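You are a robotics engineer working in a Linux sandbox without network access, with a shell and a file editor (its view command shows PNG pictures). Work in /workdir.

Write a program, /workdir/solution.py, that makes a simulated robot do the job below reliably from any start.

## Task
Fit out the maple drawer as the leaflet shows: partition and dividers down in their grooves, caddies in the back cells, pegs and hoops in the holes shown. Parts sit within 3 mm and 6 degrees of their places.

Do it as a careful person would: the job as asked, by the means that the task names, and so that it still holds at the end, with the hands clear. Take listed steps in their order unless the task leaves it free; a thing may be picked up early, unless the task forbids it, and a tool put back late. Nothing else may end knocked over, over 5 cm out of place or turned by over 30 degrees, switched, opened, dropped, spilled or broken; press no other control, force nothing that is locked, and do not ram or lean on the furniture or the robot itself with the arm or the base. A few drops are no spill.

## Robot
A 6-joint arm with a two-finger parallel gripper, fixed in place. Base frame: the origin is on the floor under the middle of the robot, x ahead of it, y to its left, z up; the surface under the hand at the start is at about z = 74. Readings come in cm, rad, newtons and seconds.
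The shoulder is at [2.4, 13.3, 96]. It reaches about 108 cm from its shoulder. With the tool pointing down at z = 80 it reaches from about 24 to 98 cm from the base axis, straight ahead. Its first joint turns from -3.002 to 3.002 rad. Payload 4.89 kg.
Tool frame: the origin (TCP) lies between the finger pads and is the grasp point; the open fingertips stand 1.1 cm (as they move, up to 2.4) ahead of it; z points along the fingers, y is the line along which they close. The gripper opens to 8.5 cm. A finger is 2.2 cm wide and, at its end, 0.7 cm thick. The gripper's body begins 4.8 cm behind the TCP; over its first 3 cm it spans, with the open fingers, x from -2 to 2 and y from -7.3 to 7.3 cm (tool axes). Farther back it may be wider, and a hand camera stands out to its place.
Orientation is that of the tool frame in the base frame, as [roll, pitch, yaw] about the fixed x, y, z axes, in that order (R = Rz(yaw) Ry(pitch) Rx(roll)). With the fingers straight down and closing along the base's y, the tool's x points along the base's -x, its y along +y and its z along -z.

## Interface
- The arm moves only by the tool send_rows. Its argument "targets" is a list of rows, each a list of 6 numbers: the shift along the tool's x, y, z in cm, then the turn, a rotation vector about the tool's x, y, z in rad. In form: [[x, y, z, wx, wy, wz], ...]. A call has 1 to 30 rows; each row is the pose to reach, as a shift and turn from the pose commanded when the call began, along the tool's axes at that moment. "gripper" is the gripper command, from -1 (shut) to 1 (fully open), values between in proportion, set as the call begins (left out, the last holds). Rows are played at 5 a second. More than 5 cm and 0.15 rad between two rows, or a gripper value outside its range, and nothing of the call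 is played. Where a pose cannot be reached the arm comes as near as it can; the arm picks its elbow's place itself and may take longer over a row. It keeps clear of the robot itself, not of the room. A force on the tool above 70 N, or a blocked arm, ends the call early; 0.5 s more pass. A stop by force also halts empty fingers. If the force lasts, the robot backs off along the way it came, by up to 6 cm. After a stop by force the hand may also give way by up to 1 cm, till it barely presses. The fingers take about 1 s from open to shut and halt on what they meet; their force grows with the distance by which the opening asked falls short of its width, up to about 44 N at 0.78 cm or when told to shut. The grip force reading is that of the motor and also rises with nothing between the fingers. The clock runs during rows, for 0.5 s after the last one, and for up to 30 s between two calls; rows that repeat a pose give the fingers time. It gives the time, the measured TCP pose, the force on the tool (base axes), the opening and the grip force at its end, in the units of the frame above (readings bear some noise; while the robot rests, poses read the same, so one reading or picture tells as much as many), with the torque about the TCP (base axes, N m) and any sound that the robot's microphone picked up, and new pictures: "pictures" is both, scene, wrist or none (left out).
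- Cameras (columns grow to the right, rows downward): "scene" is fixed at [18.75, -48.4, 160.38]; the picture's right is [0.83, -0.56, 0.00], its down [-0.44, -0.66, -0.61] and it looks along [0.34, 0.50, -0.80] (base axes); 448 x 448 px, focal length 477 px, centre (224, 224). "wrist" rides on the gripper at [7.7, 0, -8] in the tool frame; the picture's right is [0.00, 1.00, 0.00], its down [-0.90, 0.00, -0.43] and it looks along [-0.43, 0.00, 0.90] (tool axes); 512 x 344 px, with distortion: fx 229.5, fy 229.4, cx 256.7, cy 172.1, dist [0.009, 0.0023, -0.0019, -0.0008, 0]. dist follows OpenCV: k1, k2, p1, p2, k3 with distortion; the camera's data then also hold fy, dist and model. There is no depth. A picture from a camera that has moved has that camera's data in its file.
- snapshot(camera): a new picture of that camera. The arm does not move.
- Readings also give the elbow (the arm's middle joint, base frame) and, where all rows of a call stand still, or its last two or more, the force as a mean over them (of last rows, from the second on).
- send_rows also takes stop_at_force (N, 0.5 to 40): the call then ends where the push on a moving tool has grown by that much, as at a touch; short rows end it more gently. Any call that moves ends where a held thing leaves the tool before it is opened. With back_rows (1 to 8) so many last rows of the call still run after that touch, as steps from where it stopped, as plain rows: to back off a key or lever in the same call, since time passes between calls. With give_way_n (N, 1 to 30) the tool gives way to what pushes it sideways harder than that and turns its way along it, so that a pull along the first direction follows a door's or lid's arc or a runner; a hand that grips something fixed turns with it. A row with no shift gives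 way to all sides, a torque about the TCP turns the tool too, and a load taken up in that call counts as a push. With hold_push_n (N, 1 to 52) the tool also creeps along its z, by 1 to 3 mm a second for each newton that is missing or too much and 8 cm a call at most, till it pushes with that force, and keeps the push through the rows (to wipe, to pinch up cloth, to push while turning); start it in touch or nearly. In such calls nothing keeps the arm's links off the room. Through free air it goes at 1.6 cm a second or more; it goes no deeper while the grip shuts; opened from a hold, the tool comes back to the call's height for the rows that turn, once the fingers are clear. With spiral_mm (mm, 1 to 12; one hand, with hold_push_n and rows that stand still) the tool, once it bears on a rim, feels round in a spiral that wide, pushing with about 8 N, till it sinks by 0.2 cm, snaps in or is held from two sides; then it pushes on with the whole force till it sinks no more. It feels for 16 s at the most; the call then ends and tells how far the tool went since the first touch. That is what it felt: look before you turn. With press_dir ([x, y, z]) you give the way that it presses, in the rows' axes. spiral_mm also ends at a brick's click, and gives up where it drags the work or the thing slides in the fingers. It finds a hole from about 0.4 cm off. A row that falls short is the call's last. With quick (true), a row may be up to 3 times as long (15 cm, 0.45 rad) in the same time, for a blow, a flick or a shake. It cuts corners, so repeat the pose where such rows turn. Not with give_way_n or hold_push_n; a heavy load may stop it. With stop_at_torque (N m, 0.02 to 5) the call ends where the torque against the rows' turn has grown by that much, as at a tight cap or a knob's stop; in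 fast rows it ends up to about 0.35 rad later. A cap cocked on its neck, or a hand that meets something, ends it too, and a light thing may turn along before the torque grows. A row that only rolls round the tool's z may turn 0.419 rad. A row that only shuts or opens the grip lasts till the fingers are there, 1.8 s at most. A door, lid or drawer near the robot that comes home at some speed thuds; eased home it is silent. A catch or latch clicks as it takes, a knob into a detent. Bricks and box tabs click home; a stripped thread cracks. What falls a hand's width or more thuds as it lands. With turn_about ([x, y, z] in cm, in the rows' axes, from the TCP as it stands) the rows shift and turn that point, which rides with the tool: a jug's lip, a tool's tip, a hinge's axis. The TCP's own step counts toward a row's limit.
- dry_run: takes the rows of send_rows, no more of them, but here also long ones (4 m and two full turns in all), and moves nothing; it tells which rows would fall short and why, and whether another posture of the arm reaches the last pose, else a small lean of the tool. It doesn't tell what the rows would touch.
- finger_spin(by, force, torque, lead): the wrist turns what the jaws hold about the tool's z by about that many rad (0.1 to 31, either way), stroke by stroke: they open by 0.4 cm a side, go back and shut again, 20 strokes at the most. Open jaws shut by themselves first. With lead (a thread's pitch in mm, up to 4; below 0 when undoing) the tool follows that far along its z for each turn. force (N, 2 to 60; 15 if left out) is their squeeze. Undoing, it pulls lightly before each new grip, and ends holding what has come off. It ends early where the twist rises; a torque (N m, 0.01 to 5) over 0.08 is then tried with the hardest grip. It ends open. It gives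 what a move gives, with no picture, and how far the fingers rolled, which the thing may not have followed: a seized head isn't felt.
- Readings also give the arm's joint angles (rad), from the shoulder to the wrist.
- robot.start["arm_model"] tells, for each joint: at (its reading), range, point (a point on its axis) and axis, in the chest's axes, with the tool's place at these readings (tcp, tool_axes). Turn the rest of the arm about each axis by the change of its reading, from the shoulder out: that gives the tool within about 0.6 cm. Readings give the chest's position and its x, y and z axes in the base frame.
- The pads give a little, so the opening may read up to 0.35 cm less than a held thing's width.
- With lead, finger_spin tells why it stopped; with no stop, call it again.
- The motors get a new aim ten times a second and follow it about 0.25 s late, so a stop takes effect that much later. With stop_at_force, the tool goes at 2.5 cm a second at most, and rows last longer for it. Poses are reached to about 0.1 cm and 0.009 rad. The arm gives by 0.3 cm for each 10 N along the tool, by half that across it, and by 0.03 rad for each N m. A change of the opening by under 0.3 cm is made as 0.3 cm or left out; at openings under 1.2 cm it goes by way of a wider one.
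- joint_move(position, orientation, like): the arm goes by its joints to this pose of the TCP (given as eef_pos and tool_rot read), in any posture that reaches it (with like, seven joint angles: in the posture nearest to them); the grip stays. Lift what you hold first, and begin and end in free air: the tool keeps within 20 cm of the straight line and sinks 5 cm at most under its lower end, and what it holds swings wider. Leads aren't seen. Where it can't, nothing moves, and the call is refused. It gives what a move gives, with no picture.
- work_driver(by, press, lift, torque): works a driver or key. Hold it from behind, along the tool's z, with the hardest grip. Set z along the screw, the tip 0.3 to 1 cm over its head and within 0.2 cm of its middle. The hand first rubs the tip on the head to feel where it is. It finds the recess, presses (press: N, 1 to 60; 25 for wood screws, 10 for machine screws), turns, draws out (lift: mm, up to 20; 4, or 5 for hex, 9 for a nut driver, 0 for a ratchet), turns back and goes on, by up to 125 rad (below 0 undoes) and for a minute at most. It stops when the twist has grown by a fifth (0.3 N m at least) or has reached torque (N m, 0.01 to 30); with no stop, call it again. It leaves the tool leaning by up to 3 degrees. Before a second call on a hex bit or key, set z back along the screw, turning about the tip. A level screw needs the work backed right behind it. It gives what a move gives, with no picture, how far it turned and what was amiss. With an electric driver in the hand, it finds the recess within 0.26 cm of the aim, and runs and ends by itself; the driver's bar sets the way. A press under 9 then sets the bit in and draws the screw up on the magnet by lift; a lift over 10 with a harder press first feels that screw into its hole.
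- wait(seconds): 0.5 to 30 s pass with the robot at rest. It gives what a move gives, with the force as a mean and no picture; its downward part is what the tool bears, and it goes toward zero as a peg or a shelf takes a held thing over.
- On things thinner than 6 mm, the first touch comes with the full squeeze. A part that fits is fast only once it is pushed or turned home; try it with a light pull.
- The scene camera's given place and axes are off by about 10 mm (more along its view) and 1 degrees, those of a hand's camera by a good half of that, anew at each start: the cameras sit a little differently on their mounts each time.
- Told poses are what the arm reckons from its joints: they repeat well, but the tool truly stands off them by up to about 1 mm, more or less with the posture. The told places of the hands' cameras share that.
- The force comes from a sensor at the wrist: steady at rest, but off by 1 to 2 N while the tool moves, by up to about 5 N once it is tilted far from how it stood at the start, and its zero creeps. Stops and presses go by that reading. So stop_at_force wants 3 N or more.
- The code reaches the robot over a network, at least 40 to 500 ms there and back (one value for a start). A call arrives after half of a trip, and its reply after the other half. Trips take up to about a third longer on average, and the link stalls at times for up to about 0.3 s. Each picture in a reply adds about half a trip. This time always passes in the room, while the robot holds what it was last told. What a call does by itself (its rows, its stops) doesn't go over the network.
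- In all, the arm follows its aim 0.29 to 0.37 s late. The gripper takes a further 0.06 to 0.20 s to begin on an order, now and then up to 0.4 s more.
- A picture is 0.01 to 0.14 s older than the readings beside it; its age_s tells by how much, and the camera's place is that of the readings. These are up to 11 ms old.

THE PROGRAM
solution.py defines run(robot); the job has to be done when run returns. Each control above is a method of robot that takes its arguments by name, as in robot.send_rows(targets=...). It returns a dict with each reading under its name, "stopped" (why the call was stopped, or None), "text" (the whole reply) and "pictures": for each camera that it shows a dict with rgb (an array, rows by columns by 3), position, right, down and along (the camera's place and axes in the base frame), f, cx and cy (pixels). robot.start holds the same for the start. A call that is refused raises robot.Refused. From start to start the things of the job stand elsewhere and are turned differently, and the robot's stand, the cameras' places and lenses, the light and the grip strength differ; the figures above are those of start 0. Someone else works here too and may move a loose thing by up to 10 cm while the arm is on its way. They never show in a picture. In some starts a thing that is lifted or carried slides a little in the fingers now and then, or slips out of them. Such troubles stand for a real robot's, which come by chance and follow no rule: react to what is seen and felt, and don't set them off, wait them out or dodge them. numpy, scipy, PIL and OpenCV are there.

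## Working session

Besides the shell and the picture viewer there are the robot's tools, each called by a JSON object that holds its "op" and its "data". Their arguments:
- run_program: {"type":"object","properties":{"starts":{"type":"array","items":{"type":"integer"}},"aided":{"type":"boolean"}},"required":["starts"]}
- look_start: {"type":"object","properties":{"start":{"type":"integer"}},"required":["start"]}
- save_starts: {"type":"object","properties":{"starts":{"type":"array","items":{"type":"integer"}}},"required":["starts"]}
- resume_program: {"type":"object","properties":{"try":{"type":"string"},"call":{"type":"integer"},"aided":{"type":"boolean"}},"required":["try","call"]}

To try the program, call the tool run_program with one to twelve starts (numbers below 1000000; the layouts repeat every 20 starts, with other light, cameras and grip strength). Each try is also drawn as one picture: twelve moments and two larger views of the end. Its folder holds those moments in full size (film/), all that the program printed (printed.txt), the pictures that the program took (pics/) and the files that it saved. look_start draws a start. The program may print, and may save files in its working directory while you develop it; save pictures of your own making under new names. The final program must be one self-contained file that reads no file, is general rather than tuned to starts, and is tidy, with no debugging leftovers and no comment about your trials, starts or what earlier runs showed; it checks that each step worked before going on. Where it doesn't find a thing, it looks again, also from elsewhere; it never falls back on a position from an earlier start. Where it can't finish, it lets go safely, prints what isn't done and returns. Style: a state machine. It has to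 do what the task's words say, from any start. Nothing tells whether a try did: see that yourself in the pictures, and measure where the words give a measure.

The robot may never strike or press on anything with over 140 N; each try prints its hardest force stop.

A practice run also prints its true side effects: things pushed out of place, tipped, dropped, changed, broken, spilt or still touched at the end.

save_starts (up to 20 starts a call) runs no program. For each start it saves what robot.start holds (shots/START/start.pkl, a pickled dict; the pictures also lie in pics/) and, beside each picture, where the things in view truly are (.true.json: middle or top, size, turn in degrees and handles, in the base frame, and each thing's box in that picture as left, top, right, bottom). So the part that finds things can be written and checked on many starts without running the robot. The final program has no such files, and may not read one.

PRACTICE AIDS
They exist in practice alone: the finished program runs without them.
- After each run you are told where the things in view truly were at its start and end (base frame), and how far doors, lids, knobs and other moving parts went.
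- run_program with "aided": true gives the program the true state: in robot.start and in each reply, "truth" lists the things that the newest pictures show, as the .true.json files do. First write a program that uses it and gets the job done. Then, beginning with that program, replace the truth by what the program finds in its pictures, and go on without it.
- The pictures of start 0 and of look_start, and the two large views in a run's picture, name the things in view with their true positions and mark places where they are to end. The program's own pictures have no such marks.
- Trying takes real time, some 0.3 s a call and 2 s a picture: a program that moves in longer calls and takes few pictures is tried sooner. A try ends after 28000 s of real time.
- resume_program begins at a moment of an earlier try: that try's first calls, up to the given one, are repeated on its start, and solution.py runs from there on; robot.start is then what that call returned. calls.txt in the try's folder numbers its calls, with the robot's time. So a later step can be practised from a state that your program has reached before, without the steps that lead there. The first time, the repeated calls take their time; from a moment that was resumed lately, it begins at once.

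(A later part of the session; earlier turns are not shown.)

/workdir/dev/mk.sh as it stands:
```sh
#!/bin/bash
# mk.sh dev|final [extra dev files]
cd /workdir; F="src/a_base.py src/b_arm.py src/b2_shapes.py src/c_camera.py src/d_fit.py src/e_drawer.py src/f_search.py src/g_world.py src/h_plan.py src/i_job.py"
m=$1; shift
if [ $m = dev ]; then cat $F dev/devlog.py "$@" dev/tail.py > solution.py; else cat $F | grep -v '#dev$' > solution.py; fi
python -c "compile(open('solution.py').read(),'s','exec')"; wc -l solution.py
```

```bash
cd /workdir; cat src/i_job.py
```

```text
# ------------------------------------------------------------------------------ the job

# Camera places, points to look at and yaws of the hand that cover the table within the arm's reach.
SURVEY = [((48, 15, 124), (60, 15), 0), ((36, -24, 114), (42, -22), -0.3), ((55, -6, 112), (58, -8), -1.5),
          ((58, -32, 112), (61, -38), -1.5), ((66, -28, 112), (83, -28), -0.3), ((68, 6, 114), (88, 2), 0),
          ((70, 30, 112), (68, 42), 1.4), ((46, 54, 112), (60, 44), 0.3)]
CLOSE_VIEWS = [((0, -8, 25), 1.4), ((-12, 0, 23), 0), ((0, -3, 25), -1.4)]
WIGGLES = (0.14, 0.22, 0.32)


class Stuck(Exception):
    """The job cannot go on."""


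class Job:
    """The state machine. Each state is a method that returns the next state, or None at the end."""

    def __init__(self, robot):
        self.robot, self.arm, self.world = robot, Arm(robot), World()
        self.planner = Planner(self.arm, self.world)
        self.tries = collections.Counter()
        self.slot = self.part = self.plan = self.aside = self.hold = self.target = self.stirred = None
        self.sighting, self.first_hold, self.loose = [], None, False

    def run(self):
        state = self.survey
        try:
            while state:
                self.robot.tag = state.__name__; log("%6.1f" % self.arm.reply["clock"], state.__name__, self.slot.name if self.slot else "", self.arm.pose.p, "w", self.arm.width)  #dev
                state = state()
        except Exception as trouble:
            log(traceback.format_exc())  #dev
            self.give_up(trouble)

    # Helpers of the states.

    def count(self, what, most):
        """Count another try at something for the present slot."""
        key = what, SLOTS.index(self.slot) if self.slot else None
        self.tries[key] += 1
        if self.tries[key] > most:
            raise Stuck(f"could not {what}")
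        return self.tries[key]

    def picture(self):
        reply = {**self.arm.reply, **self.robot.snapshot(camera="wrist")}
        set_truth(reply)  #dev
        return View(reply, self.world.lens)

    def holding(self):
        """Whether the part is still in the fingers; it is taken to move with them."""
        if self.hold:
            self.part.pose = self.arm.pose @ self.hold
        return bool(self.hold) and self.arm.width > 0.25

    def travel(self, end, width=None):
        """Go over everything to a pose, or to above it if things are in the way."""
        first, second = self.planner.route(end, self.part if self.holding() else None)
        return self.arm.move(first, first, second, rest=2, width=width)

    def look_from(self, eye, target, yaw):
        pose = self.planner.viewpoint(np.array(eye, float), np.array(target, float), yaw)
        if pose:
            self.travel(pose)
        return self.picture()

    def look_over_table(self, attempt=1):
        shift = np.array([-4, 5, 3]) * (attempt - 1)
        return [self.look_from(eye + shift, (*target, PEGBOARD_Z), yaw) for eye, target, yaw in SURVEY]

    def look_around(self, point, radius, height, count=4):
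        heading = self.arm.posture(Frame(point, DOWN))[0]
        target = np.r_[point[:2], max(point[2], TABLE_Z + 3)]
        yaws = heading + np.linspace(-2.3, 2.3, count) * (1 if self.arm.split(self.arm.aim)[6] < heading else -1)
        return [self.look_from(target + spin(yaw) @ [-radius, 0, height], target, yaw) for yaw in yaws]

    def let_go(self):
        self.hold, self.world.failures, self.world.blocked = None, [], []
        self.arm.jaws(min(self.arm.width + 1.0, WIDEST))
        self.arm.move(self.arm.aim.backed(2), self.arm.aim.backed(HOVER + 1), stride=2.0, rest=2)

    def lose(self):
        """Forget the part. One that has slipped out of the fingers did so a little way back, and has fallen."""
        log("   LOSE", self.arm.pose.p, self.arm.reply["stopped"], self.arm.reply.get("heard"))  #dev
        if self.hold:
            self.world.suspect(self.plan.pick.p)
            back = (self.plan.pick.p - self.arm.pose.p) * [1, 1, 0]
            self.part.pose = self.part.pose.shifted(unit(back) * min(norm(back), 5)).at_height(TABLE_Z)
        self.hold = None
        self.world.forget(self.part)
        return self.search

    def height(self):
        """How far the held part is above its goal."""
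        return self.arm.pose.p[2] - self.target.p[2]

    def goals(self):
        return self.aside or self.world.goals(self.slot)

    def aim_at(self, goals):
        """Set the tool's target for the held part from what is known now; False if there is none."""
        self.hold = self.arm.pose.inverse() @ self.part.pose
        planners = self.planner, self.planner.bolder()
        targets = (planner.place(self.part, self.hold, self.arm.width, goals)[1] for planner in planners)
        self.target = next(filter(None, targets), None)
        return bool(self.target)

    def aim_aside(self, berth=True):
        """Set a target for putting the held part down, to take it anew; False if there is none."""
        asides = itertools.islice(self.planner.asides(self.part), 0 if berth else 1, None)
        self.aside = next((poses for poses in asides if poses and self.aim_at(poses)), None)
        return bool(self.aside)

    def measure(self):
        """Look at the held part and the drawer together; False if the part is gone or the drawer has moved."""
        if not self.holding():
            return False
        view = self.picture()
        self.world.track_held(self.part, view, self.loose)
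        found = self.world.track_drawer([view])
        return (self.aim_at([nearest(self.goals(), self.part.pose)]) or self.aim_at(self.goals())) and found

    def pinned(self):
        """Whether the held part is a hoop that is to be stood in holes."""
        return self.part.kind is HOOPS and (self.target @ self.hold).R[2, 2] > 0.9

    def pins_in(self):
        """Whether a picture shows the held peg or hoop in its holes."""
        part, view = self.part, self.picture()
        if part.kind is PEGS:
            return self.world.sits(part, self.slot, [view])
        goal, seen = nearest(self.goals(), part.pose), self.world.track_held(part, view, True)
        errors = part.pose(HOOP_PINS) - goal(HOOP_PINS)
        log("   pins", seen, *errors)  #dev
        return seen and norm(errors[:, :2]).max() < 0.7 and errors[:, 2].max() < 0.3

    def plumb(self):
        """Make up for what is still wrong with the tool's turn, so that the part's lowest end comes down true."""
        shape, pose = self.part.shape, self.target @ self.hold
        foot = self.hold(shape.middle - np.abs(pose.R[2]) @ shape.size / 2 * pose.R[2])
        self.target = Frame(self.target(foot) - self.arm.pose.R @ foot, self.arm.aim.R)

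    def lower(self, force):
        """Go down by feel, very slowly where the part meets its place."""
        arm, inside = self.arm, self.part.kind.entry - 0.55
        if self.height() < inside or arm.feel(arm.aim.at_height(self.target.p[2] + inside), force - 0.5, 0.15):
            arm.feel(arm.aim.at_height(self.target.p[2] - 0.5), force)

    def wiggle(self, radius):
        """Circle with a light push on the part, so that it drops over the edge that it has caught on."""
        arm, twist = self.arm, radius / max(20, 1.5 * self.part.shape.size[0])
        outside = self.height() > self.part.kind.entry - 0.3
        arm.move(self.target.at_height(arm.pose.p[2] - 0.18), rest=0)
        middle, hold = arm.aim @ self.hold, self.hold.inverse()
        poses = [Frame(middle.p + spin(phase) @ [radius, 0, 0], spin(twist * np.sin(2.5 * phase)) @ middle.R) @ hold
                 for phase in np.linspace(0, 3 * np.pi, 16)]
        arm.play(poses + [arm.aim], **({"stop_at_force": 6} if outside else {}))

    # The states.

    def survey(self):
        """Look over the table, learn the camera from the pegboard, and find all things."""
        attempt = self.count("find the drawer", 3)
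        views = self.look_over_table(attempt)
        guesses = [guess for view in views for guess in grid_guesses(view, 1)]
        if not guesses:
            return self.survey
        grid = max(guesses, key=lambda guess: len(guess[1].holes))[0].p
        views += [self.look_from(grid + offset, grid, yaw) for offset, yaw in CLOSE_VIEWS]
        self.world.lens.mount = np.zeros(6)
        self.world.drawer = calibrate(views, self.world.lens)
        if not self.world.drawer:
            return self.survey
        log("  mount", self.world.lens.mount, "drawer", self.world.drawer.p, self.world.drawer.yaw)  #dev
        self.world.table = Table(views)
        self.world.update(views[:len(SURVEY) + 1])
        if any(map(self.world.missing, STOCK)):
            self.world.update(self.look_over_table(attempt + 1))
        self.world.table.add(self.world.things())
        self.world.berths += [(HOOP, part.pose @ Frame(HOOP.foot)) for part in self.world.parts
                              if part.kind is HOOPS and not part.askew]
        return self.choose

    def choose(self):
        """Choose a part and a way to take it: one that has fallen into the drawer, or one for the next step."""
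        world = self.world
        if self.stirred is not None:
            return self.review
        if not world.empty_slots():
            return self.inspect
        loose = [part for part in world.parts if not part.slot and part.kind not in FIXTURES]
        self.slot = ([world.next_slot(part) for part in loose if world.in_drawer(part)] + world.empty_slots())[0]
        parts = [part for part in loose if part.kind is self.slot.kind]
        if not any(world.missing(slot.kind) for slot in world.empty_slots()):
            world.lost = []
        elif self.tries["misses"] < 4:
            return self.search
        self.plan = self.planner.plan(parts)
        if not self.plan:
            world.lost, world.failures, world.blocked = world.lost or [part.middle for part in parts], [], []
            return self.search
        self.part, self.slot, self.tries["misses"] = self.plan.part, world.next_slot(self.plan.part), 0
        if isinstance(self.plan, Shove):
            return self.shove
        self.aside = self.plan.aside
        return self.approach

    def shove(self):
        """Push or drag a fallen part, which the fingers cannot get round, clear of its neighbours."""
        self.count(f"push the {self.slot.name} clear", 6)
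        arm, (part, start, end, drags) = self.arm, self.plan
        way = (end.p - start.p) * [1, 1, 0]
        self.world.blocked.append(start)
        self.travel(start.backed(HOVER), 0)
        if arm.feel(start.backed(HOVER), 10) and arm.feel(start):
            if not drags:
                arm.move(end, stride=0.25, stop_at_force=8)
            elif not arm.feel(start.backed(-2.5), 4):
                arm.play(arm.between(arm.aim, arm.aim.shifted(way), max(0.2, norm(way) / 29), 1), hold_push_n=4)
            log("   shoved", drags, arm.pose.p - start.p, end.p - start.p, arm.force, (arm.reply["stopped"] or "")[:50])  #dev
            part.pose = part.pose.shifted((arm.pose.p - start.p) * [1, 1, 0])
            arm.move(arm.aim.shifted(UP if drags else -unit(way)))
        arm.move(arm.aim.backed(HOVER), stride=2.0)
        return self.lose()

    def review(self):
        """Look at where a fallen part was taken from, since that may have upset its neighbours."""
        point, self.stirred = self.stirred, None
        self.world.update(self.look_around(point, 13, 29), point)
        return self.choose

    def search(self):
        """Look again for what is missing: where it may be, there from closer, all over the table, in the drawer."""
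        attempt = self.count(f"find a {self.slot.name} that can be taken", 16)
        world, (rounds, step) = self.world, divmod(self.tries["misses"], 4)
        if step == 2 or not world.lost:
            world.update(self.look_over_table(1 + attempt % 2))
        else:
            point = world.drawer([0, 9, 0]) if step == 3 else world.lost[-1 - rounds % len(world.lost)]
            world.update(self.look_around(point, *((9, 24, 5) if step == 1 else (13, 29))), point, rounds > 0)
        self.tries["misses"] += 1
        return self.choose

    def approach(self):
        """Hover over the part and see where it is now."""
        self.count(f"get at the {self.slot.name}", 16)
        log("   plan cost %.2f" % self.plan.cost, "grip", self.plan.grip.tool.p, "lean %.2f" % angle(self.plan.pick.R[:, 2], -UP), "open", self.plan.opening, "roll %.2f" % self.arm.posture(self.plan.pick)[1])  #dev
        self.travel(self.plan.pick.backed(HOVER), self.plan.opening)
        self.arm.feel(self.plan.pick.backed(HOVER), 10)
        self.sighting = [self.picture()]
        if not self.world.track(self.part, self.sighting):
            return self.lose()
        grips = self.part.kind.all_grips if self.aside else self.part.kind.grips
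        plans = (planner.pick(self.part, self.goals(), grips) for planner in (self.planner, self.planner.bolder()))
        before, self.plan = self.plan, next(filter(None, plans), None)
        if not self.plan:
            return self.choose
        change = before.pick.step_to(self.plan.pick)
        return self.grasp if norm(change[:3]) < 1.5 and norm(change[3:]) < 0.3 else self.approach

    def grasp(self):
        """Put the fingers round the part, check that it is between them, and close them."""
        arm, part, pick = self.arm, self.part, self.plan.pick
        if part.askew or part.pose.R[2, 2] < 0.9:
            self.world.failures.append((part.middle, self.plan.grip.width))
        arm.move(pick.backed(5.0), pick.backed(3.0), rest=0, width=self.plan.opening, stop_at_force=10)
        reached = arm.feel(pick)
        log("   at pick", arm.pose.step_to(pick) * [1, 1, 1, 1e3, 1e3, 1e3], (arm.reply["stopped"] or "")[:60])  #dev
        seen = self.world.track(part, [self.picture()], self.sighting, 0.3)
        step = min((arm.pose.step_to(part.pose @ way @ self.plan.grip.tool) for way in part.kind.sames), key=norm)
        if not seen or (np.abs(step[:3]) > [0.6, 0.4, 0.5]).any():
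            self.world.blocked += [] if reached else [pick]
            arm.move(arm.aim.backed(HOVER), stride=2.0)
            return self.lose()
        arm.jaws(0)
        log("   closed", arm.width, "step", step)  #dev
        if abs(arm.width - self.plan.grip.width) > 0.35:
            arm.jaws(self.plan.opening)
            arm.move(arm.aim.backed(HOVER), stride=2.0)
            return self.lose()
        self.hold = self.first_hold = Frame().nudged(step * [1, 0, 1, 0, 1, 0]) @ self.plan.grip.tool.inverse()
        self.loose = arm.width > 5 if part.kind in BOARDS else part.askew or arm.width < 1
        self.stirred = part.middle if part.askew and self.planner.neighbours(part) else None
        part.views, part.slot = [], None
        return self.carry

    def carry(self):
        """Lift the part and take it to above its goal."""
        self.count(f"carry the {self.slot.name}", 24)
        if self.holding() and (self.aim_at(self.goals()) or self.aim_aside()):
            step = self.arm.pose.step_to(self.target)
            if not self.aside and norm(step[:2]) < 0.5 and abs(step[2]) < 1.5 and norm(step[3:]) < 0.1:
                return self.insert
            if self.pinned() and self.arm.width < 1 and 0.8 > self.part.pose.R[2, 2] > -0.3:
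                self.arm.move(*self.planner.uprighting(self.part), rest=0)
                log("   stood up", self.holding(), self.part.pose.R[2], self.arm.stopped)  #dev
            self.arm.move(self.arm.aim.raised(2.0), stride=1.2, rest=0)
        if self.holding() and self.target:
            self.travel(self.target.raised(self.part.kind.entry + 2.5))
        if not self.holding():
            return self.lose()
        if not self.target:
            raise Stuck(f"could not bring the {self.slot.name} to its place")
        return self.carry if self.arm.stopped else self.set_aside if self.aside and not self.pinned() else self.align

    def set_aside(self):
        """Put the part down by feel, to take it anew with a better grip. A board has to drop into the rack's slot."""
        arm, part = self.arm, self.part
        self.measure()
        if self.holding() and self.target:
            arm.move(self.target.at_height(arm.aim.p[2]), self.target.raised(4.0), stride=2.0, rest=0)
            arm.settle(self.target.raised(2.8), 0.006)
            self.measure()
        if not (self.holding() and self.target):
            return self.carry
        self.plumb()
        highest = 0.8
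        for offset in (0, 0.25, -0.25, 0.5, -0.5, 0, 0.25, -0.25):
            aim = self.target.shifted(offset * (self.target @ self.hold).R[:, 1])
            arm.move(arm.aim.at_height(aim.p[2] + highest + 1.9), aim.raised(highest + 1.9), stride=1.0)
            arm.feel(aim.raised(-1.0), 4)
            highest = max(highest, self.height())
            log("   aside %.2f" % self.height(), part.pose.R[2], arm.force, (arm.reply["stopped"] or "")[:50])  #dev
            if not self.holding():
                return self.lose()
            if self.height() < max(0.8, highest - 1.0) or part.kind not in BOARDS:
                part.pose = part.pose.raised(-self.height())
                self.let_go()
                part.views = [self.picture()]
                seen = self.world.track(part, self.look_around(part.middle, 13, 29, 3))
                return self.choose if seen else self.lose()
        return self.carry

    def align(self):
        """Bring the part just above its place, by what the camera shows of both."""
        self.count(f"line up the {self.slot.name}", 16)
        tolerances = [0.008, 0.008, self.part.kind.play]
        for attempt in range(4):
            if not self.measure():
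                return self.reorient if self.holding() else self.lose()
            hover = self.target.raised(self.part.kind.entry + 1.2)
            log("   off", hover.p - self.arm.pose.p, turn_vector(hover.R @ self.arm.pose.R.T) * 1e3)  #dev
            near = norm(hover.p - self.arm.pose.p) < 0.3
            if attempt and near and (attempt > 1 or self.arm.turned_as(hover, tolerances)):
                break
            if self.height() > self.part.kind.entry + 3.5:
                self.arm.move(hover.at_height(self.arm.aim.p[2]), hover.raised(1.0), stride=2.0, rest=0)
            if not self.holding() or not self.arm.settle(hover, tolerances):
                return self.carry
        return self.insert

    def reorient(self):
        """Look for the drawer from higher up, with the part in the hand."""
        self.count(f"find the drawer for the {self.slot.name}", 3)
        views = self.look_around(self.world.drawer([0, 6, 0]), 12, 36)
        if self.holding() and not self.world.track_drawer(views):
            self.world.find_drawer(views)
        return self.carry

    def insert(self):
        """Lower the part by feel, and search in small circles where it catches."""
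        arm, kind = self.arm, self.part.kind
        attempt = self.count(f"get the {self.slot.name} down into its place", 10)
        self.plumb()
        arm.move(self.target.raised(min(self.height(), kind.entry + 0.7)), rest=0)
        for caught in range(4):
            self.lower(4 + 2 * caught)
            log("   down %.2f" % self.height(), (arm.pose.p - self.target.p)[:2], arm.force, arm.reply["wrist_torque"], (arm.reply["stopped"] or "")[:50])  #dev
            if not self.holding():
                return self.lose()
            if self.height() < (1.5 if kind.entry > 1.5 else 0.28 if caught < 3 else 0.65):
                smooth = caught == 0 and attempt == 1 and not self.loose and norm(self.hold.p - self.first_hold.p) < 0.3
                if kind not in (HOOPS, PEGS) or smooth or attempt > 7 or self.pins_in():
                    return self.centre
                break
            if caught == 3 or kind in BOARDS and self.height() > 3.6 and caught >= min(attempt - 1, 2):
                break
            if kind is PEGS:
                arm.play([arm.aim] * 10, hold_push_n=10, spiral_mm=3 + caught, press_dir=list(-arm.aim.R[2]))
            else:
                self.wiggle(WIGGLES[caught])
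            log("   searched %.2f" % self.height(), (arm.pose.p - self.target.p)[:2], arm.force, arm.reply["wrist_torque"], (arm.reply["stopped"] or "")[:70])  #dev
        arm.move(arm.aim.at_height(self.target.p[2] + kind.entry + 4), stride=1.0, rest=2)
        if kind not in BOARDS:
            self.hold, self.loose = self.first_hold, kind is HOOPS or not self.loose
        if not self.holding():
            return self.lose()
        if kind in BOARDS:
            return self.straighten
        return self.carry if attempt % 3 == 0 and self.aim_aside(not self.aside) else self.align

    def straighten(self):
        """Press a board that has caught, and so may have swung in the fingers, lightly onto the drawer's flat rim."""
        arm, part = self.arm, self.part
        rims = [self.world.drawer @ rim.raised(part.shape.size[2]) @ way for rim in RIMS for way in BOTH_WAYS]
        if self.aim_at(rims) and arm.move(self.target.raised(4.0), stride=3.0):
            arm.feel(self.target.raised(-2.0), 12)
            arm.move(arm.aim.raised(-0.2), rest=3)
            log("   on rim %.2f" % self.height(), arm.force, (arm.reply["stopped"] or "")[:50])  #dev
            if self.holding():
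                self.hold = arm.pose.inverse() @ part.pose.at_height(rims[0].p[2] - 0.1)
        if self.holding() and self.count(f"straighten the {self.slot.name}", 9) % 3 == 0:
            self.aim_aside()
        return self.carry

    def centre(self):
        """Slide a board in its grooves till its notches are where the cross dividers will come down."""
        arm, world = self.arm, self.world
        for _ in range(4 * (self.part.kind in (PARTITIONS, LONGS))):
            views = [self.picture()]
            if not (self.holding() and world.track_drawer(views)):
                break
            shift = world.drawer.local(world.fit_seated(self.part, self.slot, views).p)[0]
            log("   centre %.2f" % shift)  #dev
            if abs(shift) < 0.05:
                break
            aim = arm.aim.shifted(-np.clip(shift, -0.25, 0.25) * world.drawer.R[:, 0])
            arm.move(aim.raised(0.5), aim, stride=0.5, rest=2)
        return self.release if self.holding() else self.lose()

    def release(self):
        """Let go, back off, and check that the part sits in its place."""
        self.let_go()
        views = [self.picture()]
        self.world.track_drawer(views)
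        if self.aside:
            self.part.pose = nearest(self.aside, self.part.pose)
            return self.choose if self.world.track(self.part, views) else self.lose()
        if not self.world.sits(self.part, self.slot, views):
            return self.lose()
        self.world.seat(self.part, self.slot)
        return self.choose

    def inspect(self):
        """Look at the finished drawer from four sides, and go back to whatever is out of place."""
        self.count("get all parts to stay in their places", 3)
        middle = self.world.drawer([0, 9, 0])
        self.world.update(self.look_around(middle, 12, 31), middle)
        if self.world.empty_slots():
            return self.choose
        print("All parts sit in their places.")
        return None

    def give_up(self, trouble):
        """Put down what the hand holds, draw back, and tell what is left to do."""
        log("GIVE UP", trouble)  #dev
        if self.holding() and self.aim_at(self.planner.clearings(self.part, [self.part.pose.R])):
            self.travel(self.target.raised(3.0))
        if self.holding():
            self.arm.feel(self.arm.aim.at_height(TABLE_Z + 2.5))
            self.let_go()
        self.arm.move(self.arm.drawn_in(self.arm.aim.at_height(max(self.arm.aim.p[2], TABLE_Z + 22))))
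        left = collections.Counter(slot.name for slot in self.world.empty_slots())
        print(f"Stopped: {trouble}. Not in place:", ", ".join(f"{count} x {name}" for name, count in left.items()))


def run(robot):
    Job(robot).run()
```

```bash
cd /workdir; cat src/c_camera.py src/d_fit.py; cat dev/f1.py dev/w.py dev/vw.py dev/v8.py dev/lib.py dev/devlog.py dev/drop.py dev/set_s.py dev/ev.sh dev/lg.sh
```

```text
# ------------------------------------------------------------------------------ pictures

class Lens:
    """What is learnt about the hand camera: how it sits off its told pose, and how it sees the table's green."""

    def __init__(self):
        self.mount, self.green = np.zeros(6), np.zeros(3, np.float32)


class View:
    """One picture of the hand camera."""

    def __init__(self, reply, lens):
        data = reply["pictures"]["wrist"]
        self.rgb = np.asarray(data["rgb"])
        self.lens = lens
        self.width = reply["width"]
        self.tool = tool_pose(reply)
        left, _, right = np.linalg.svd(np.array([data["right"], data["down"], data["along"]]).T)
        self.told = Frame(data["position"], left @ right)
        self.focal = np.array([data["f"], data.get("fy", data["f"])])
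        self.centre = np.array([data["cx"], data["cy"]])
        self.dist = np.array(data.get("dist", np.zeros(5)), float)
        self.size = np.array(self.rgb.shape[1::-1])

    @property
    def camera(self):
        return self.told.nudged(self.lens.mount)

    def distort(self, xy):
        k1, k2, p1, p2, k3 = self.dist
        x, y = xy[..., 0], xy[..., 1]
        r2 = np.minimum(x * x + y * y, 4.0)
        scale = 1 + r2 * (k1 + r2 * (k2 + r2 * k3))
        return np.stack([x * scale + 2 * p1 * x * y + p2 * (r2 + 2 * x * x),
                         y * scale + 2 * p2 * x * y + p1 * (r2 + 2 * y * y)], -1)

    def project(self, points):
        local = self.camera.local(points)
        return self.distort(local[..., :2] / np.maximum(local[..., 2:], 0.1)) * self.focal + self.centre

    def rays(self, pixels):
        """The directions of these pixels, scaled to a depth of one."""
        xy = seen = (np.asarray(pixels, float) - self.centre) / self.focal
        for _ in range(3):
            xy = xy + seen - self.distort(xy)
        return np.concatenate([xy, np.ones_like(xy[..., :1])], -1) @ self.camera.R.T

    def on_plane(self, pixels, z):
        rays, eye = self.rays(pixels), self.camera.p
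        return eye + rays * (z - eye[2]) / np.minimum(rays[..., 2:], -1e-3)

    def free(self):
        """Which pixels are not taken up by the fingers."""
        mask = np.ones(self.rgb.shape[:2], np.uint8)
        for corners in hand_shape(round(self.width, 1)).corners[4:]:
            hull = cv2.convexHull(np.round(self.project(self.tool(corners))).astype(np.int32))
            cv2.fillConvexPoly(mask, hull, 0)
        mask[[0, -1]] = mask[:, [0, -1]] = 0
        return cv2.erode(mask, np.ones((5, 5), np.uint8))

    def shows(self, pixels):
        return sample(self.free, pixels) > 0

    def slopes(self):
        """Per pixel: the colours' slopes to the right and downward, and the brightness around it."""
        smooth = cv2.GaussianBlur(self.rgb.astype(np.float32), (0, 0), 0.7)
        brightness = cv2.GaussianBlur(smooth.mean(2), (0, 0), 2.0) + 25
        return np.dstack([cv2.Sobel(smooth, -1, 1, 0) / 8, cv2.Sobel(smooth, -1, 0, 1) / 8, brightness])

    def spots(self):
        return dark_spots(self.rgb)

    def colours(self):
        """Per pixel, as logarithms: red over green, blue over green, and brightness."""
        red, green, blue = cv2.split(np.log(cv2.GaussianBlur(self.rgb.astype(np.float32), (0, 0), 1.0) + 6))
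        return np.dstack([red - green, blue - green, (red + green + blue) / 3])

    def grain(self):
        return float(np.percentile(norm(self.slopes[::3, ::3, :3]), 35))


def sample(image, pixels):
    """Values of an image at fractional pixels of any array shape."""
    flat = pixels.reshape(-1, 2).astype(np.float32)
    padded = np.concatenate([flat, np.zeros((-len(flat) % 1024, 2), np.float32)]).reshape(-1, 1024, 2)
    if not len(flat):
        return np.zeros(pixels.shape[:-1] + image.shape[2:], image.dtype)
    values = cv2.remap(image, padded, None, cv2.INTER_LINEAR, borderMode=cv2.BORDER_REPLICATE)
    return values.reshape((-1,) + image.shape[2:])[:len(flat)].reshape(pixels.shape[:-1] + image.shape[2:])


def dark_spots(rgb):
    """The centres of small dark spots on a lighter ground."""
    grey = rgb.astype(np.float32).mean(2)
    disc = cv2.getStructuringElement(cv2.MORPH_ELLIPSE, (21, 21))
    depth = 1 - grey / np.maximum(cv2.morphologyEx(cv2.GaussianBlur(grey, (0, 0), 1.0), cv2.MORPH_CLOSE, disc), 1)
    labels, _ = ndimage.label(depth > 0.25)
    spots = []
    for rows, columns in ndimage.find_objects(labels):
        top, bottom, left, right = rows.start - 2, rows.stop + 2, columns.start - 2, columns.stop + 2
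        patch = depth[top:bottom, left:right]
        if min(top, left) < 0 or patch.shape != (bottom - top, right - left) or max(patch.shape) > 26:
            continue
        weight = np.clip((patch - 0.15) / max(0.7 * patch.max() - 0.15, 0.05), 0, 1)
        if max(weight[0].max(), weight[-1].max(), weight[:, 0].max(), weight[:, -1].max()) > 0.3:
            continue
        ys, xs = np.mgrid[top:bottom, left:right]
        spots.append([np.average(xs, weights=weight), np.average(ys, weights=weight)])
    return np.array(spots).reshape(-1, 2)


def edge_strength(view, slopes, nx, ny):
    """How fast the colour changes along a normal, and how much that looks like an edge across it."""
    crossing = norm(slopes[..., :3] * nx + slopes[..., 3:6] * ny)
    running = norm(slopes[..., :3] * ny - slopes[..., 3:6] * nx)
    return crossing, np.maximum(crossing - 1.5 * running - view.grain, 0) / slopes[..., 6]


def edge_profile(view, pixels, normals, reach):
    """The edge strength at half-pixel steps along each point's normal."""
    steps = np.arange(-reach, reach + 0.1, 0.5)
    slopes = sample(view.slopes, pixels[:, None] + steps[:, None] * normals[:, None])
    return steps, *edge_strength(view, slopes, normals[:, :1, None], normals[:, 1:, None])


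def seen_outline(view, shape, pose, screen):
    """The outline points that the view shows, in the shape's frame, with their pixels and normals."""
    eye = view.camera.p
    points, directions = shape.outline(pose.local(eye))
    world = pose(points)
    pixels = view.project(world)
    along = view.project(pose(points + 0.05 * directions)) - pixels
    keep = view.shows(pixels) & (view.camera.local(world)[:, 2] > 3)
    keep &= norm(along) > 0.012 * view.focal[0] / norm(world - eye)
    keep[keep] = screen.first_hit(eye, world[keep]) >= 1
    return points[keep], pixels[keep], unit(along[keep])[:, ::-1] * [1, -1]


def edge_hits(views, shape, pose, screen, flatness=0.0):
    """For each outline point, from 0 to 1: how well it lies on an edge. With a flatness, only where it runs across."""
    hits = []
    for view in views:
        _, pixels, normals = seen_outline(view, shape, pose, screen)
        flat = np.abs(normals[:, 1]) >= flatness
        steps, crossing, strength = edge_profile(view, pixels[flat], normals[flat], 2.0)
        peak = crossing.argmax(1)
        hits += list(np.minimum(strength[np.arange(len(peak)), peak] / 0.04, 1) * (np.abs(steps[peak]) < 1.2))
    return np.array(hits)


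def edge_support(views, shape, pose, screen=Solid()):
    """The share of a shape's outline that lies on edges of the pictures."""
    hits = edge_hits(views, shape, pose, screen)
    return hits.sum() / max(len(hits), 25)


def fit_edges(views, shape, pose, spread, reaches=(6, 3, 2), screen=Solid(), swivel=np.zeros(6)):
    """Move a shape till its outline lies on the pictures' edges.

    `spread` is how far it is likely to be from the given pose, along and about its own axes.
    `swivel` is a further shift and turn in one that it may well have made.
    """
    expected, stiffness = pose, np.linalg.inv(np.diag(np.maximum(spread, 1e-4) ** 2) + np.outer(swivel, swivel))
    for reach in reaches:
        slopes, offsets, weights = [np.zeros((0, 6))], [[]], [[]]
        for view in views:
            points, pixels, normals = seen_outline(view, shape, pose, screen)
            steps, crossing, strength = edge_profile(view, pixels, normals, reach + 0.5)
            before, here, after = crossing[:, :-2], crossing[:, 1:-1], crossing[:, 2:]
            merit = np.sqrt(strength[:, 1:-1]) * ((here > before) & (here >= after))
            merit *= np.exp(-0.7 * (steps[1:-1] / reach) ** 2)
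            best = np.arange(len(points)), merit.argmax(1)
            fraction = (before - after)[best] / np.minimum((before - 2 * here + after)[best], -1e-6)
            offsets.append(steps[1:-1][best[1]] + 0.25 * np.clip(fraction, -1, 1))
            weights.append(np.minimum(merit[best] ** 2 / 0.06, 1))
            slopes.append(np.stack([((view.project(pose.nudged(step)(points)) - pixels) * normals).sum(1) / 1e-3
                                    for step in 1e-3 * np.eye(6)], 1))
        slopes, offsets, weights = map(np.concatenate, (slopes, offsets, weights))
        step, pull = np.zeros(6), pose.step_to(expected)
        for scale in np.geomspace(reach, max(0.5, reach / 4), 6):
            trust = weights / (1 + ((offsets - slopes @ step) / scale) ** 2) ** 2
            weighted = slopes.T * trust
            step = np.linalg.solve(weighted @ slopes + stiffness, weighted @ offsets + stiffness @ pull)
        pose = pose.nudged(step)
    return pose

from w import *
run='026_start188'; W,P=wrld(run); Vs,D=views(run); fill(W,5)
V=[v for v in Vs if 278<v.t<296]
for v in V: v.lens=W.lens
part=min([p for p in W.parts if p.kind is CADDIES],key=lambda p:norm(p.middle[:2]-[59.2,-20.9])); W.parts.remove(part)
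W.track_drawer(V); print(W.drawer.p,len(V))
pickle.dump(0,open('/dev/null','wb'))
for pt in ([61.3,-3,74],):
  for rep in range(3):
    t=time.time()
    s=Search([Clues(v,W.things()) for v in V],CADDIES,True); c=s.candidates(W.table.cloud(np.array(pt),112))
    ps=[W.polished(s,V,p) for p in c]
    print('t',time.time()-t)
    for p,q in zip(c,ps): print(p(CADDY.middle),p.R[2],'%.2f'%edge_support(V,CADDY,p,W.screen()), q and (q.middle,q.pose.R[2],round(edge_support(V,CADDY,q.pose,W.screen()),2),round(float(colour_share(V,CADDIES,q.pose,W.screen())),2),W.supported(q),W.table.holds(q.middle)))
print(W.table.low,W.table.high)
from vw import *
import pickle,lib,time
class R: pass
def wrld(run):
    f=f'/workdir/dev/cache/{run}.pkl'; K=list(STOCK); os.makedirs('/workdir/dev/cache',exist_ok=True)
    if not os.path.exists(f):
        Vs,D=views(run); V=[v for v in Vs if v.tag in ('survey','calib')]; W=World(); W.lens=V[0].lens; W.drawer=D; W.table=Table(V); W.update(V[:9])
        st=dict(load(run)[0][2]); st.pop('pictures',None)
        pickle.dump(([(K.index(p.kind),p.pose.p,p.pose.R) for p in W.parts],D.p,D.R,W.table.__dict__,st,W.lens.__dict__),open(f,'wb')); views.cache_clear()
    ps,p,R_,tb,st,ln=pickle.load(open(f,'rb')); W=World(); W.drawer=Frame(p,R_); W.table=Table.__new__(Table); W.table.__dict__=tb; W.lens.__dict__=ln
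    W.parts=[Part(K[k],Frame(p,R_)) for k,p,R_ in ps]; W.find_rack(); W.table.add(W.things()); r=R(); r.start=st
    return W,Planner(Arm(r),W)
RUNS={s%20:'019_start%d'%s for s in range(124,136)}
def fill(W,n):
    for slot in SLOTS[:n]:
        if slot in [p.slot for p in W.parts if p.slot is slot]: continue
        part=min([p for p in W.parts if p.kind is slot.kind and not p.slot],key=lambda p:norm(p.middle-W.drawer.p)); part.pose=W.goals(slot)[0]; part.slot=slot
def top(W,extra=(),name='/workdir/dev/t.png',sc=6):
    im=np.full((145*sc,110*sc,3),255,np.uint8); P=lambda p:(int((p[0]-20)*sc),int((80-p[1])*sc))
    for q in W.table.points[W.table.top]: cv2.circle(im,P(q),sc//2,(220,245,220),-1)
    for k,(sh,po) in enumerate(W.things()+list(extra)):
        for q in po(sh.skin): cv2.circle(im,P(q),1,(0,0,255) if k>=len(W.things()) else (int(np.clip((q[2]-74)*25,0,255)),0,0),-1)
    for x in range(20,130,10): cv2.putText(im,str(x),(P((x,0))[0],12),0,.4,(0,0,0))
    for y in range(-60,80,10): cv2.putText(im,str(y),(0,P((0,y))[1]),0,.4,(0,0,0))
    if name: cv2.imwrite(name,im)
    return im
if __name__=='__main__':
    lib.LOG=open('/dev/null','w')
    for run in sys.argv[1:]:
        t=time.time(); W,P=wrld(run); print(run,len(W.parts),W.drawer.p,'%.2f'%W.drawer.yaw,'%.0f'%(time.time()-t),flush=True)
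from lib import *
import functools
@functools.lru_cache(None)
def views(run):
    C=load(run); lens=Lens(); Vs=[]; last=C[0][2]
    for i,(n,k,r,t) in enumerate(C):
        if n=='send_rows' and 'clock' in r: last=r
        if 'wrist' in (r.get('pictures') or {}) and n!='start':
            v=View({**last,**r},lens); v.i,v.tag,v.t,v.truth=i,t,last['clock'],r.get('truth'); Vs.append(v)
    D=calibrate([v for v in Vs if v.tag in ('survey','calib')],lens)
    return Vs,D
def at(run,t):
    Vs,D=views(run); return min(Vs,key=lambda v:abs(v.t-t))
def filled(D,n=15):
    W=World(); W.drawer=D
    for s in SLOTS[:n]:
        p=Part(s.kind,D@s.pose); p.slot=s; W.parts.append(p)
    return W
from vw import *
run=sys.argv[1]; ts=[float(t) for t in sys.argv[2:]]
Vs,D=views(run)
print([(round(v.t),v.tag[:2]) for v in Vs if min(ts)-5<v.t<max(ts)+5])
sheet([overlay(at(run,t),[],sc=1,text='%.0f %s'%(at(run,t).t,at(run,t).tag),gain=1.3) for t in ts],2)
import sys,glob,os,warnings; sys.path[:0]=['/workdir/dev']
from rec import load
for _f in ('a_base','b_arm','b2_shapes','c_camera','d_fit','e_drawer','f_search','g_world','h_plan','i_job'):
    if os.path.exists(f'/workdir/src/{_f}.py'): exec(compile(open(f'/workdir/src/{_f}.py').read(),_f+'.py','exec'))
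exec(open('/workdir/dev/devlog.py').read()); LOG=sys.stdout
np.set_printoptions(precision=2,suppress=True,linewidth=200)
H24=np.array([[(i-2.5)*4.0,(1.5-j)*4.3,0] for i in range(6) for j in range(4)])
def calib(C):
    mount=np.zeros(6); b=[t for t in C[1][2]['truth'] if 'drawer' in t['name']][0]
    D=level(*b["centre"][:2],76.2,np.radians(b["yaw"]+90))@level(1.9,-10.05,0)
    idx=[i for i in range(45) if C[i][2].get('pictures') and C[i][3]=='partition:carry']
    V=[View(C[i][2],mount) for i in [1,2,3,4,5,6]+idx[:1]]; S=[dark_spots(v.rgb) for v in V]
    for gate in (1.6,.5,.4):
        G=D(H24); obs=[]
        for v,sp in zip(V,S):
            d=norm(G[:,None]-v.on_plane(sp[:,:2],D.p[2])[None]); m=np.where(d.min(1)<gate)[0]; obs.append((m,sp[d.argmin(1)[m],:2]))
        def res(x):
            mount[:]=x[4:]; G=level(*x[:4])(H24); return np.concatenate([(v.project(G[m])-h).ravel() for v,(m,h) in zip(V,obs)])
        x=least_squares(res,np.r_[D.p,D.yaw,mount],loss='soft_l1',f_scale=.3).x; res(x); D=level(*x[:4])
    return mount,D
def overlay(v,items,sc=2,box=None,screen=None,mask=False,text='',gain=1):
    im=np.clip(v.rgb[:,:,::-1]*float(gain),0,255).astype(np.uint8)
    im=cv2.resize(im,None,fx=sc,fy=sc,interpolation=cv2.INTER_CUBIC)
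    if mask:
        cs,_=cv2.findContours(cv2.resize(v.free,None,fx=sc,fy=sc,interpolation=0),cv2.RETR_LIST,cv2.CHAIN_APPROX_NONE); cv2.drawContours(im,cs,-1,(255,0,255),1)
    for k,(sh,p) in enumerate(items):
        _,px,_=seen_outline(v,sh,p,screen or Solid())
        for q in px: cv2.circle(im,tuple(np.round(((q+.5)*sc-.5)*8).astype(int).tolist()),8,[(0,255,0),(0,255,255),(255,255,0)][k%3],-1,cv2.LINE_AA,3)
    if box is not None:
        x,y,w,h=[int(b*sc) for b in box]; im=cv2.copyMakeBorder(im,h,h,w,w,0)[y+h:y+2*h,x+w:x+2*w].copy()
    cv2.putText(im,text,(3,14),0,.45,(0,255,255),1)
    return im
def sheet(ims,cols,name='/workdir/dev/t.png'):
    ims=list(ims)
    while len(ims)%cols: ims.append(ims[0]*0)
    cv2.imwrite(name,np.vstack([np.hstack(ims[i:i+cols]) for i in range(0,len(ims),cols)]))
def tpose(t):
    n=t['name']; y=np.radians(t['yaw']); c=t['centre']
    if 'peg' in n and t['tilt']>45: return Frame(c,spin(y+np.pi/2)@turn([0,np.pi/2,0]))@Frame([0,0,3.75])
    return level(c[0],c[1],t['foot_top_z'][1]-0.72*('hoop' in n),y)
def tshape(t):
    n=t['name']
    for k,s in (('partition',PARTITION),('long',LONG_DIVIDER),('cross',CROSS_DIVIDER),('caddy',CADDY),('hoop',HOOP),('peg',PEG)):
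        if k in n: return s


# ---- development only
np.set_printoptions(precision=2, suppress=True, linewidth=250)
LOG = None
TRUTH = {}
def log(*a):
    global LOG
    LOG = LOG or open("log.txt", "w")
    print(*a, file=LOG, flush=True)
def nm(part):
    return {PARTITIONS: "partition", LONGS: "long", CROSSES: "cross", CADDIES: "caddy", HOOPS: "hoop", PEGS: "peg", FIXTURES[0]: "leaflet", FIXTURES[1]: "board"}[part.kind]
def set_truth(reply):
    T = reply.get("truth", [])
    T = T["things"] if isinstance(T, dict) else T
    for t in T:
        TRUTH[(t["name"], tuple(t["centre"]))] = reply["clock"]
def terr(part, pose):
    p = pose(part.shape.middle)
    c = [(np.array(k[1]), t) for k, t in TRUTH.items() if nm(part) in k[0]]
    return p - min(c, key=lambda e: norm(e[0] - p) - 0.01 * e[1])[0] if c else np.zeros(3)


# ---- development only: let parts fall on the way, and go on with the next slot when stuck
DROP_RANDOM = np.random.default_rng()
DROPS = {int(DROP_RANDOM.choice(c)) for c in DROP_SETS}
ONLY = globals().get("ONLY")
_travel = Job.travel
def travel(self, end, width=None):
    n = SLOTS.index(self.slot) if self.slot else None
    if self.hold and n in DROPS and self.robot.tag == "carry" and self.arm.width > 1 * (self.part.kind is HOOPS):
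        DROPS.remove(n)
        a, b = self.planner.route(end, self.part)
        up, on = self.arm.between(self.arm.aim, a, 4.5, 0.13), self.arm.between(a, b, 4.5, 0.13)
        k = len(up) + (0 if DROP_RANDOM.uniform() < 0.25 else DROP_RANDOM.integers(1, len(on) + 2))
        rows = up + [a] + on + [b] * 4
        k = min(k, 26)
        self.arm.play(rows[:k])
        self.arm.play(rows[k:k + 2], gripper=float(np.interp(self.arm.width + 0.7, JAW_WIDTHS, JAW_ORDERS)))
        self.arm.jaws(0)
        log("   DROPPED", self.slot.name, self.arm.pose.p, k - len(up), len(on))
        return False
    return _travel(self, end, width)
Job.travel = travel
def skip(self, slot):
    ghost = Part(slot.kind, Frame([0, 0, -500])); ghost.slot = slot; ghost.ghost = True
    self.world.parts.append(ghost); STOCK[slot.kind] += 1
def run_on(self):
    state = self.survey
    while state:
        try:
            self.robot.tag = state.__name__; log("%6.1f" % self.arm.reply["clock"], state.__name__, self.slot.name if self.slot else "", self.arm.pose.p, "w", self.arm.width)
            first = state.__name__ == "survey"
            state = state()
            if first and ONLY:
                for n, slot in enumerate(SLOTS):
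                    if n not in ONLY: skip(self, slot)
        except Stuck as trouble:
            self.give_up(trouble)
            if not self.slot or not self.world.empty_slots(): return
            print("skipped", SLOTS.index(self.slot)); skip(self, self.slot)
            for part in self.world.parts:
                if part.kind is self.slot.kind and not part.slot and (part is self.part or part.askew): part.slot = Slot(part.kind, Frame([0, 0, -500]), ""); part.ghost = True
            state = self.choose
Job.run = run_on
_confirm = World.confirm
World.confirm = lambda self, part, views: hasattr(part, "ghost") or _confirm(self, part, views)
_count = Job.count
Job.count = lambda self, what, most: _count(self, what, 8 if what.startswith("find a ") else most)
DROP_SETS = [[5, 6, 7], [8, 9], [10], [11, 12], [13, 14]]
#!/bin/bash
# ev.sh BATCH: unusual events per start
for d in /workdir/runs/$1_*; do echo "== $(basename $d)"; awk '/^ *[0-9]+\.[0-9] /{t=$1; st=$2; nm=$3; if(st=="search"||st=="shove"||st=="set_aside"||st=="straighten"||st=="reorient") printf "%d:%s(%s) ",t,st,nm} /LOSE/{printf "[LOSE in %s%s] ",st,($0~/left the tool/?" slip":"")} /GIVE UP/{printf "GIVEUP "} /DROPPED/{printf "DROP "} END{print ""}' $d/log.txt; done
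#!/bin/bash
# lg.sh RUN t0 t1 [width]: log lines between two clock times
awk -v a=$2 -v b=$3 '/^ *[0-9]+\.[0-9] /{t=$1} t>=a&&t<=b' /workdir/runs/$1/log.txt | sed 's/  */ /g' | cut -c1-${4:-170}
```

```bash
cd /workdir; dev/mk.sh final; ls runs | tail -20; ls runs/026_start193; dev/lg.sh 026_start193 780 870 190 | grep -v "drawer edges\|track board\|track leaflet" | head -80
```

```text
2145 solution.py
024_start174
024_start175
025_start176
025_start177
025_start178
025_start179
025_start180
025_start181
025_start182
025_start183
025_start184
025_start185
025_start186
025_start187
026_start188
026_start189
026_start190
026_start191
026_start192
026_start193
calls.txt
calls0.pks
calls1.pks
calls2.pks
calls3.pks
film
film.png
log.txt
pics
printed.txt
solution.py
 790.7 carry hoop [ 79.26 -30.61 86.73] w 0.59
 800.3 align hoop [ 73.76 -47.34 93.28] w 0.59
 swivel [ 0. 0. -0.12] 2 err [0. 0. 0.]
 held hoop *0.12 [-0.01 0.07 0.06 -7.73] 0.21 [-0.53 -0.08 0.04 0. ] 0.15 [-1.42 -0.03 1.31 -0.02] 0.32 [ -0.9 -0.02 0.56 115.71] err [0. 0. 0.]
 off [ 0.02 -0.08 -10. ] [3.05 3.34 4.34]
 swivel [ 0. 0. -0.15] -3 err [0. 0. 0.]
 held hoop *0.15 [-0.03 0.09 0.07 -3.51] 0.26 [-0.41 -0.03 -0.09 -0.01] 0.18 [-1.17 0.02 1.01 -0.04] 0.31 [ -0.92 -0.03 0.6 116.3 ] err [0. 0. 0.]
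 off [-0.06 0.07 0.02] [-1.39 -3.01 -5.35]
 805.4 insert hoop [ 73.84 -47.49 83.26] w 0.59
 down -0.56 [ 0.04 -0.01] [ 0.7 -1.4 -0.7] [0.12, 0.09, 0.18] 
 swivel [ 0.01 -0. -0.15] 1 err [0. 0. 0.]
 held hoop *0.21 [-0.04 0.09 0.09 3.82] 0.24 [-0.53 -0.07 0.04 0.07] 0.24 [-1.01 -0.02 0.87 -0.03] 0.31 [ -1.19 -0.01 0.93 118.94] err [0. 0. 0.]
 pins False [ 0.06 0.02 -0.58] [ 0.02 -0.03 -0.54]
 816.2 align hoop [ 73.82 -47.45 86.06] w 0.59
 swivel [ 0. 0. -0.12] 2 err [0. 0. 0.]
 held hoop *0.18 [-0.04 0.06 0.08 3.69] 0.24 [-0.53 -0.04 0.04 0.04] 0.21 [-1.05 -0.04 0.83 -0.03] 0.32 [ -0.91 0. 0.58 117.12] err [0. 0. 0.]
 off [-0.04 0.03 -2.78] [-1.39 -3.01 -5.35]
 swivel [ 0.01 0. -0.15] 1 err [0. 0. 0.]
 held hoop *0.15 [-0.02 0.09 0.08 -9.4 ] 0.23 [-0.41 -0.09 -0.11 0.01] 0.20 [-1.07 -0.03 0.84 0.04] 0.26 [ -0.93 -0.01 0.59 111.88] err [0. 0. 0.]
 off [-0.01 0.05 -0.04] [2.04 2.23 2.02]
 820.6 insert hoop [ 73.79 -47.47 83.32] w 0.59
 down -0.49 [0.02 0.04] [ 0.1 -2. -0.8] [0.21, 0.04, 0.16] 
 827.5 centre hoop [ 73.77 -47.38 80.71] w 0.59
 827.5 release hoop [ 73.77 -47.38 80.71] w 0.59
 track hoop sup 0.20 col -0.42 n 248 step [-0.04 -0.02 -0. ] 0.029 err [0. 0. 0.]
 LOSE [ 70.39 -51.04 86.38] None None
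 831.7 search hoop [ 70.39 -51.04 86.38] w 1.6
 track peg sup 0.84 col 0.87 n 330 step [-0.02 0.02 -0. ] 0.001 err [0. 0. 0.]
 pin 0.0 -4.0
 track peg sup 0.83 col 0.88 n 370 step [ 0.03 0.01 -0. ] 0.000 err [0. 0. 0.]
 pin 0.0 -4.0
 track peg sup 0.83 col 0.81 n 183 step [-0.01 -0. -0.01] 0.000 err [0. 0. 0.]
 pin 0.0 -1.0
 track peg sup 0.80 col 0.87 n 239 step [ 0.01 -0.01 -0.01] 0.001 err [0. 0. 0.]
 pin 0.0 -2.0
 track hoop sup 0.74 col 0.87 n 739 step [ 0.03 -0.08 0.02] 0.006 err [0. 0. 0.]
 find hoop True
 sits hoop sup 0.17 col 0.00 [ 0. -0. 0.01]
 or sup 0.15 [ 0.04 -0.06 0.69 -0.01 -0.08 0.03]
 sits hoop sup 0.54 col 0.78 [-0.05 0.01 -0.03]
 or sup 0.44 [-0.24 0.03 -0.1 0.05 -0.08 0.01]
 851.2 choose hoop [ 69.87 -46.45 100.4 ] w 1.6
 851.2 review hoop [ 69.87 -46.45 100.4 ] w 1.6
 sits partition sup 0.81 col 0.83 [ 0.13 0.01 -0.1 ]
 or sup 0.81 [-0. 0.01 -0.02 -0.03 0. 0. ]
 sits cross sup 0.89 col 0.83 [-0.03 -0.06 -0.03]
 or sup 0.89 [-0.01 0. 0.01 -0. -0. 0. ]
 sits cross sup 0.87 col 0.71 [-0.05 0.03 -0.04]
 or sup 0.83 [-0.04 -0. 0. -0. -0. 0. ]
 sits caddy sup 0.57 col 0.23 [-0.03 0.05 0.01]
 or sup 0.55 [ 0.04 0.01 0.02 -0. 0.01 -0.01]
 track hoop sup 0.72 col 0.80 n 850 step [-0.02 0.07 -0. ] 0.003 err [0. 0. 0.]
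 track hoop sup 0.41 col -1.00 n 637 step [ 0.03 0.01 -0.04] 0.003 err [0. 0. 0.]
 sits hoop sup 0.64 col 0.82 [ 0.04 0.03 -0.07]
 or sup 0.66 [ 0.02 0. 0. -0. 0. -0. ]
 sits hoop sup 0.14 col -1.00 [ 0.29 -0. 0.2 ]
 or sup 0.16 [ 0.07 0.21 0.59 -0.03 0.02 -0.01]
 sits hoop sup 0.09 col -0.99 [ 0.35 -0.06 -0.02]
 or sup 0.09 [ 0.24 -0.09 0.88 -0.01 0.08 -0.02]
```

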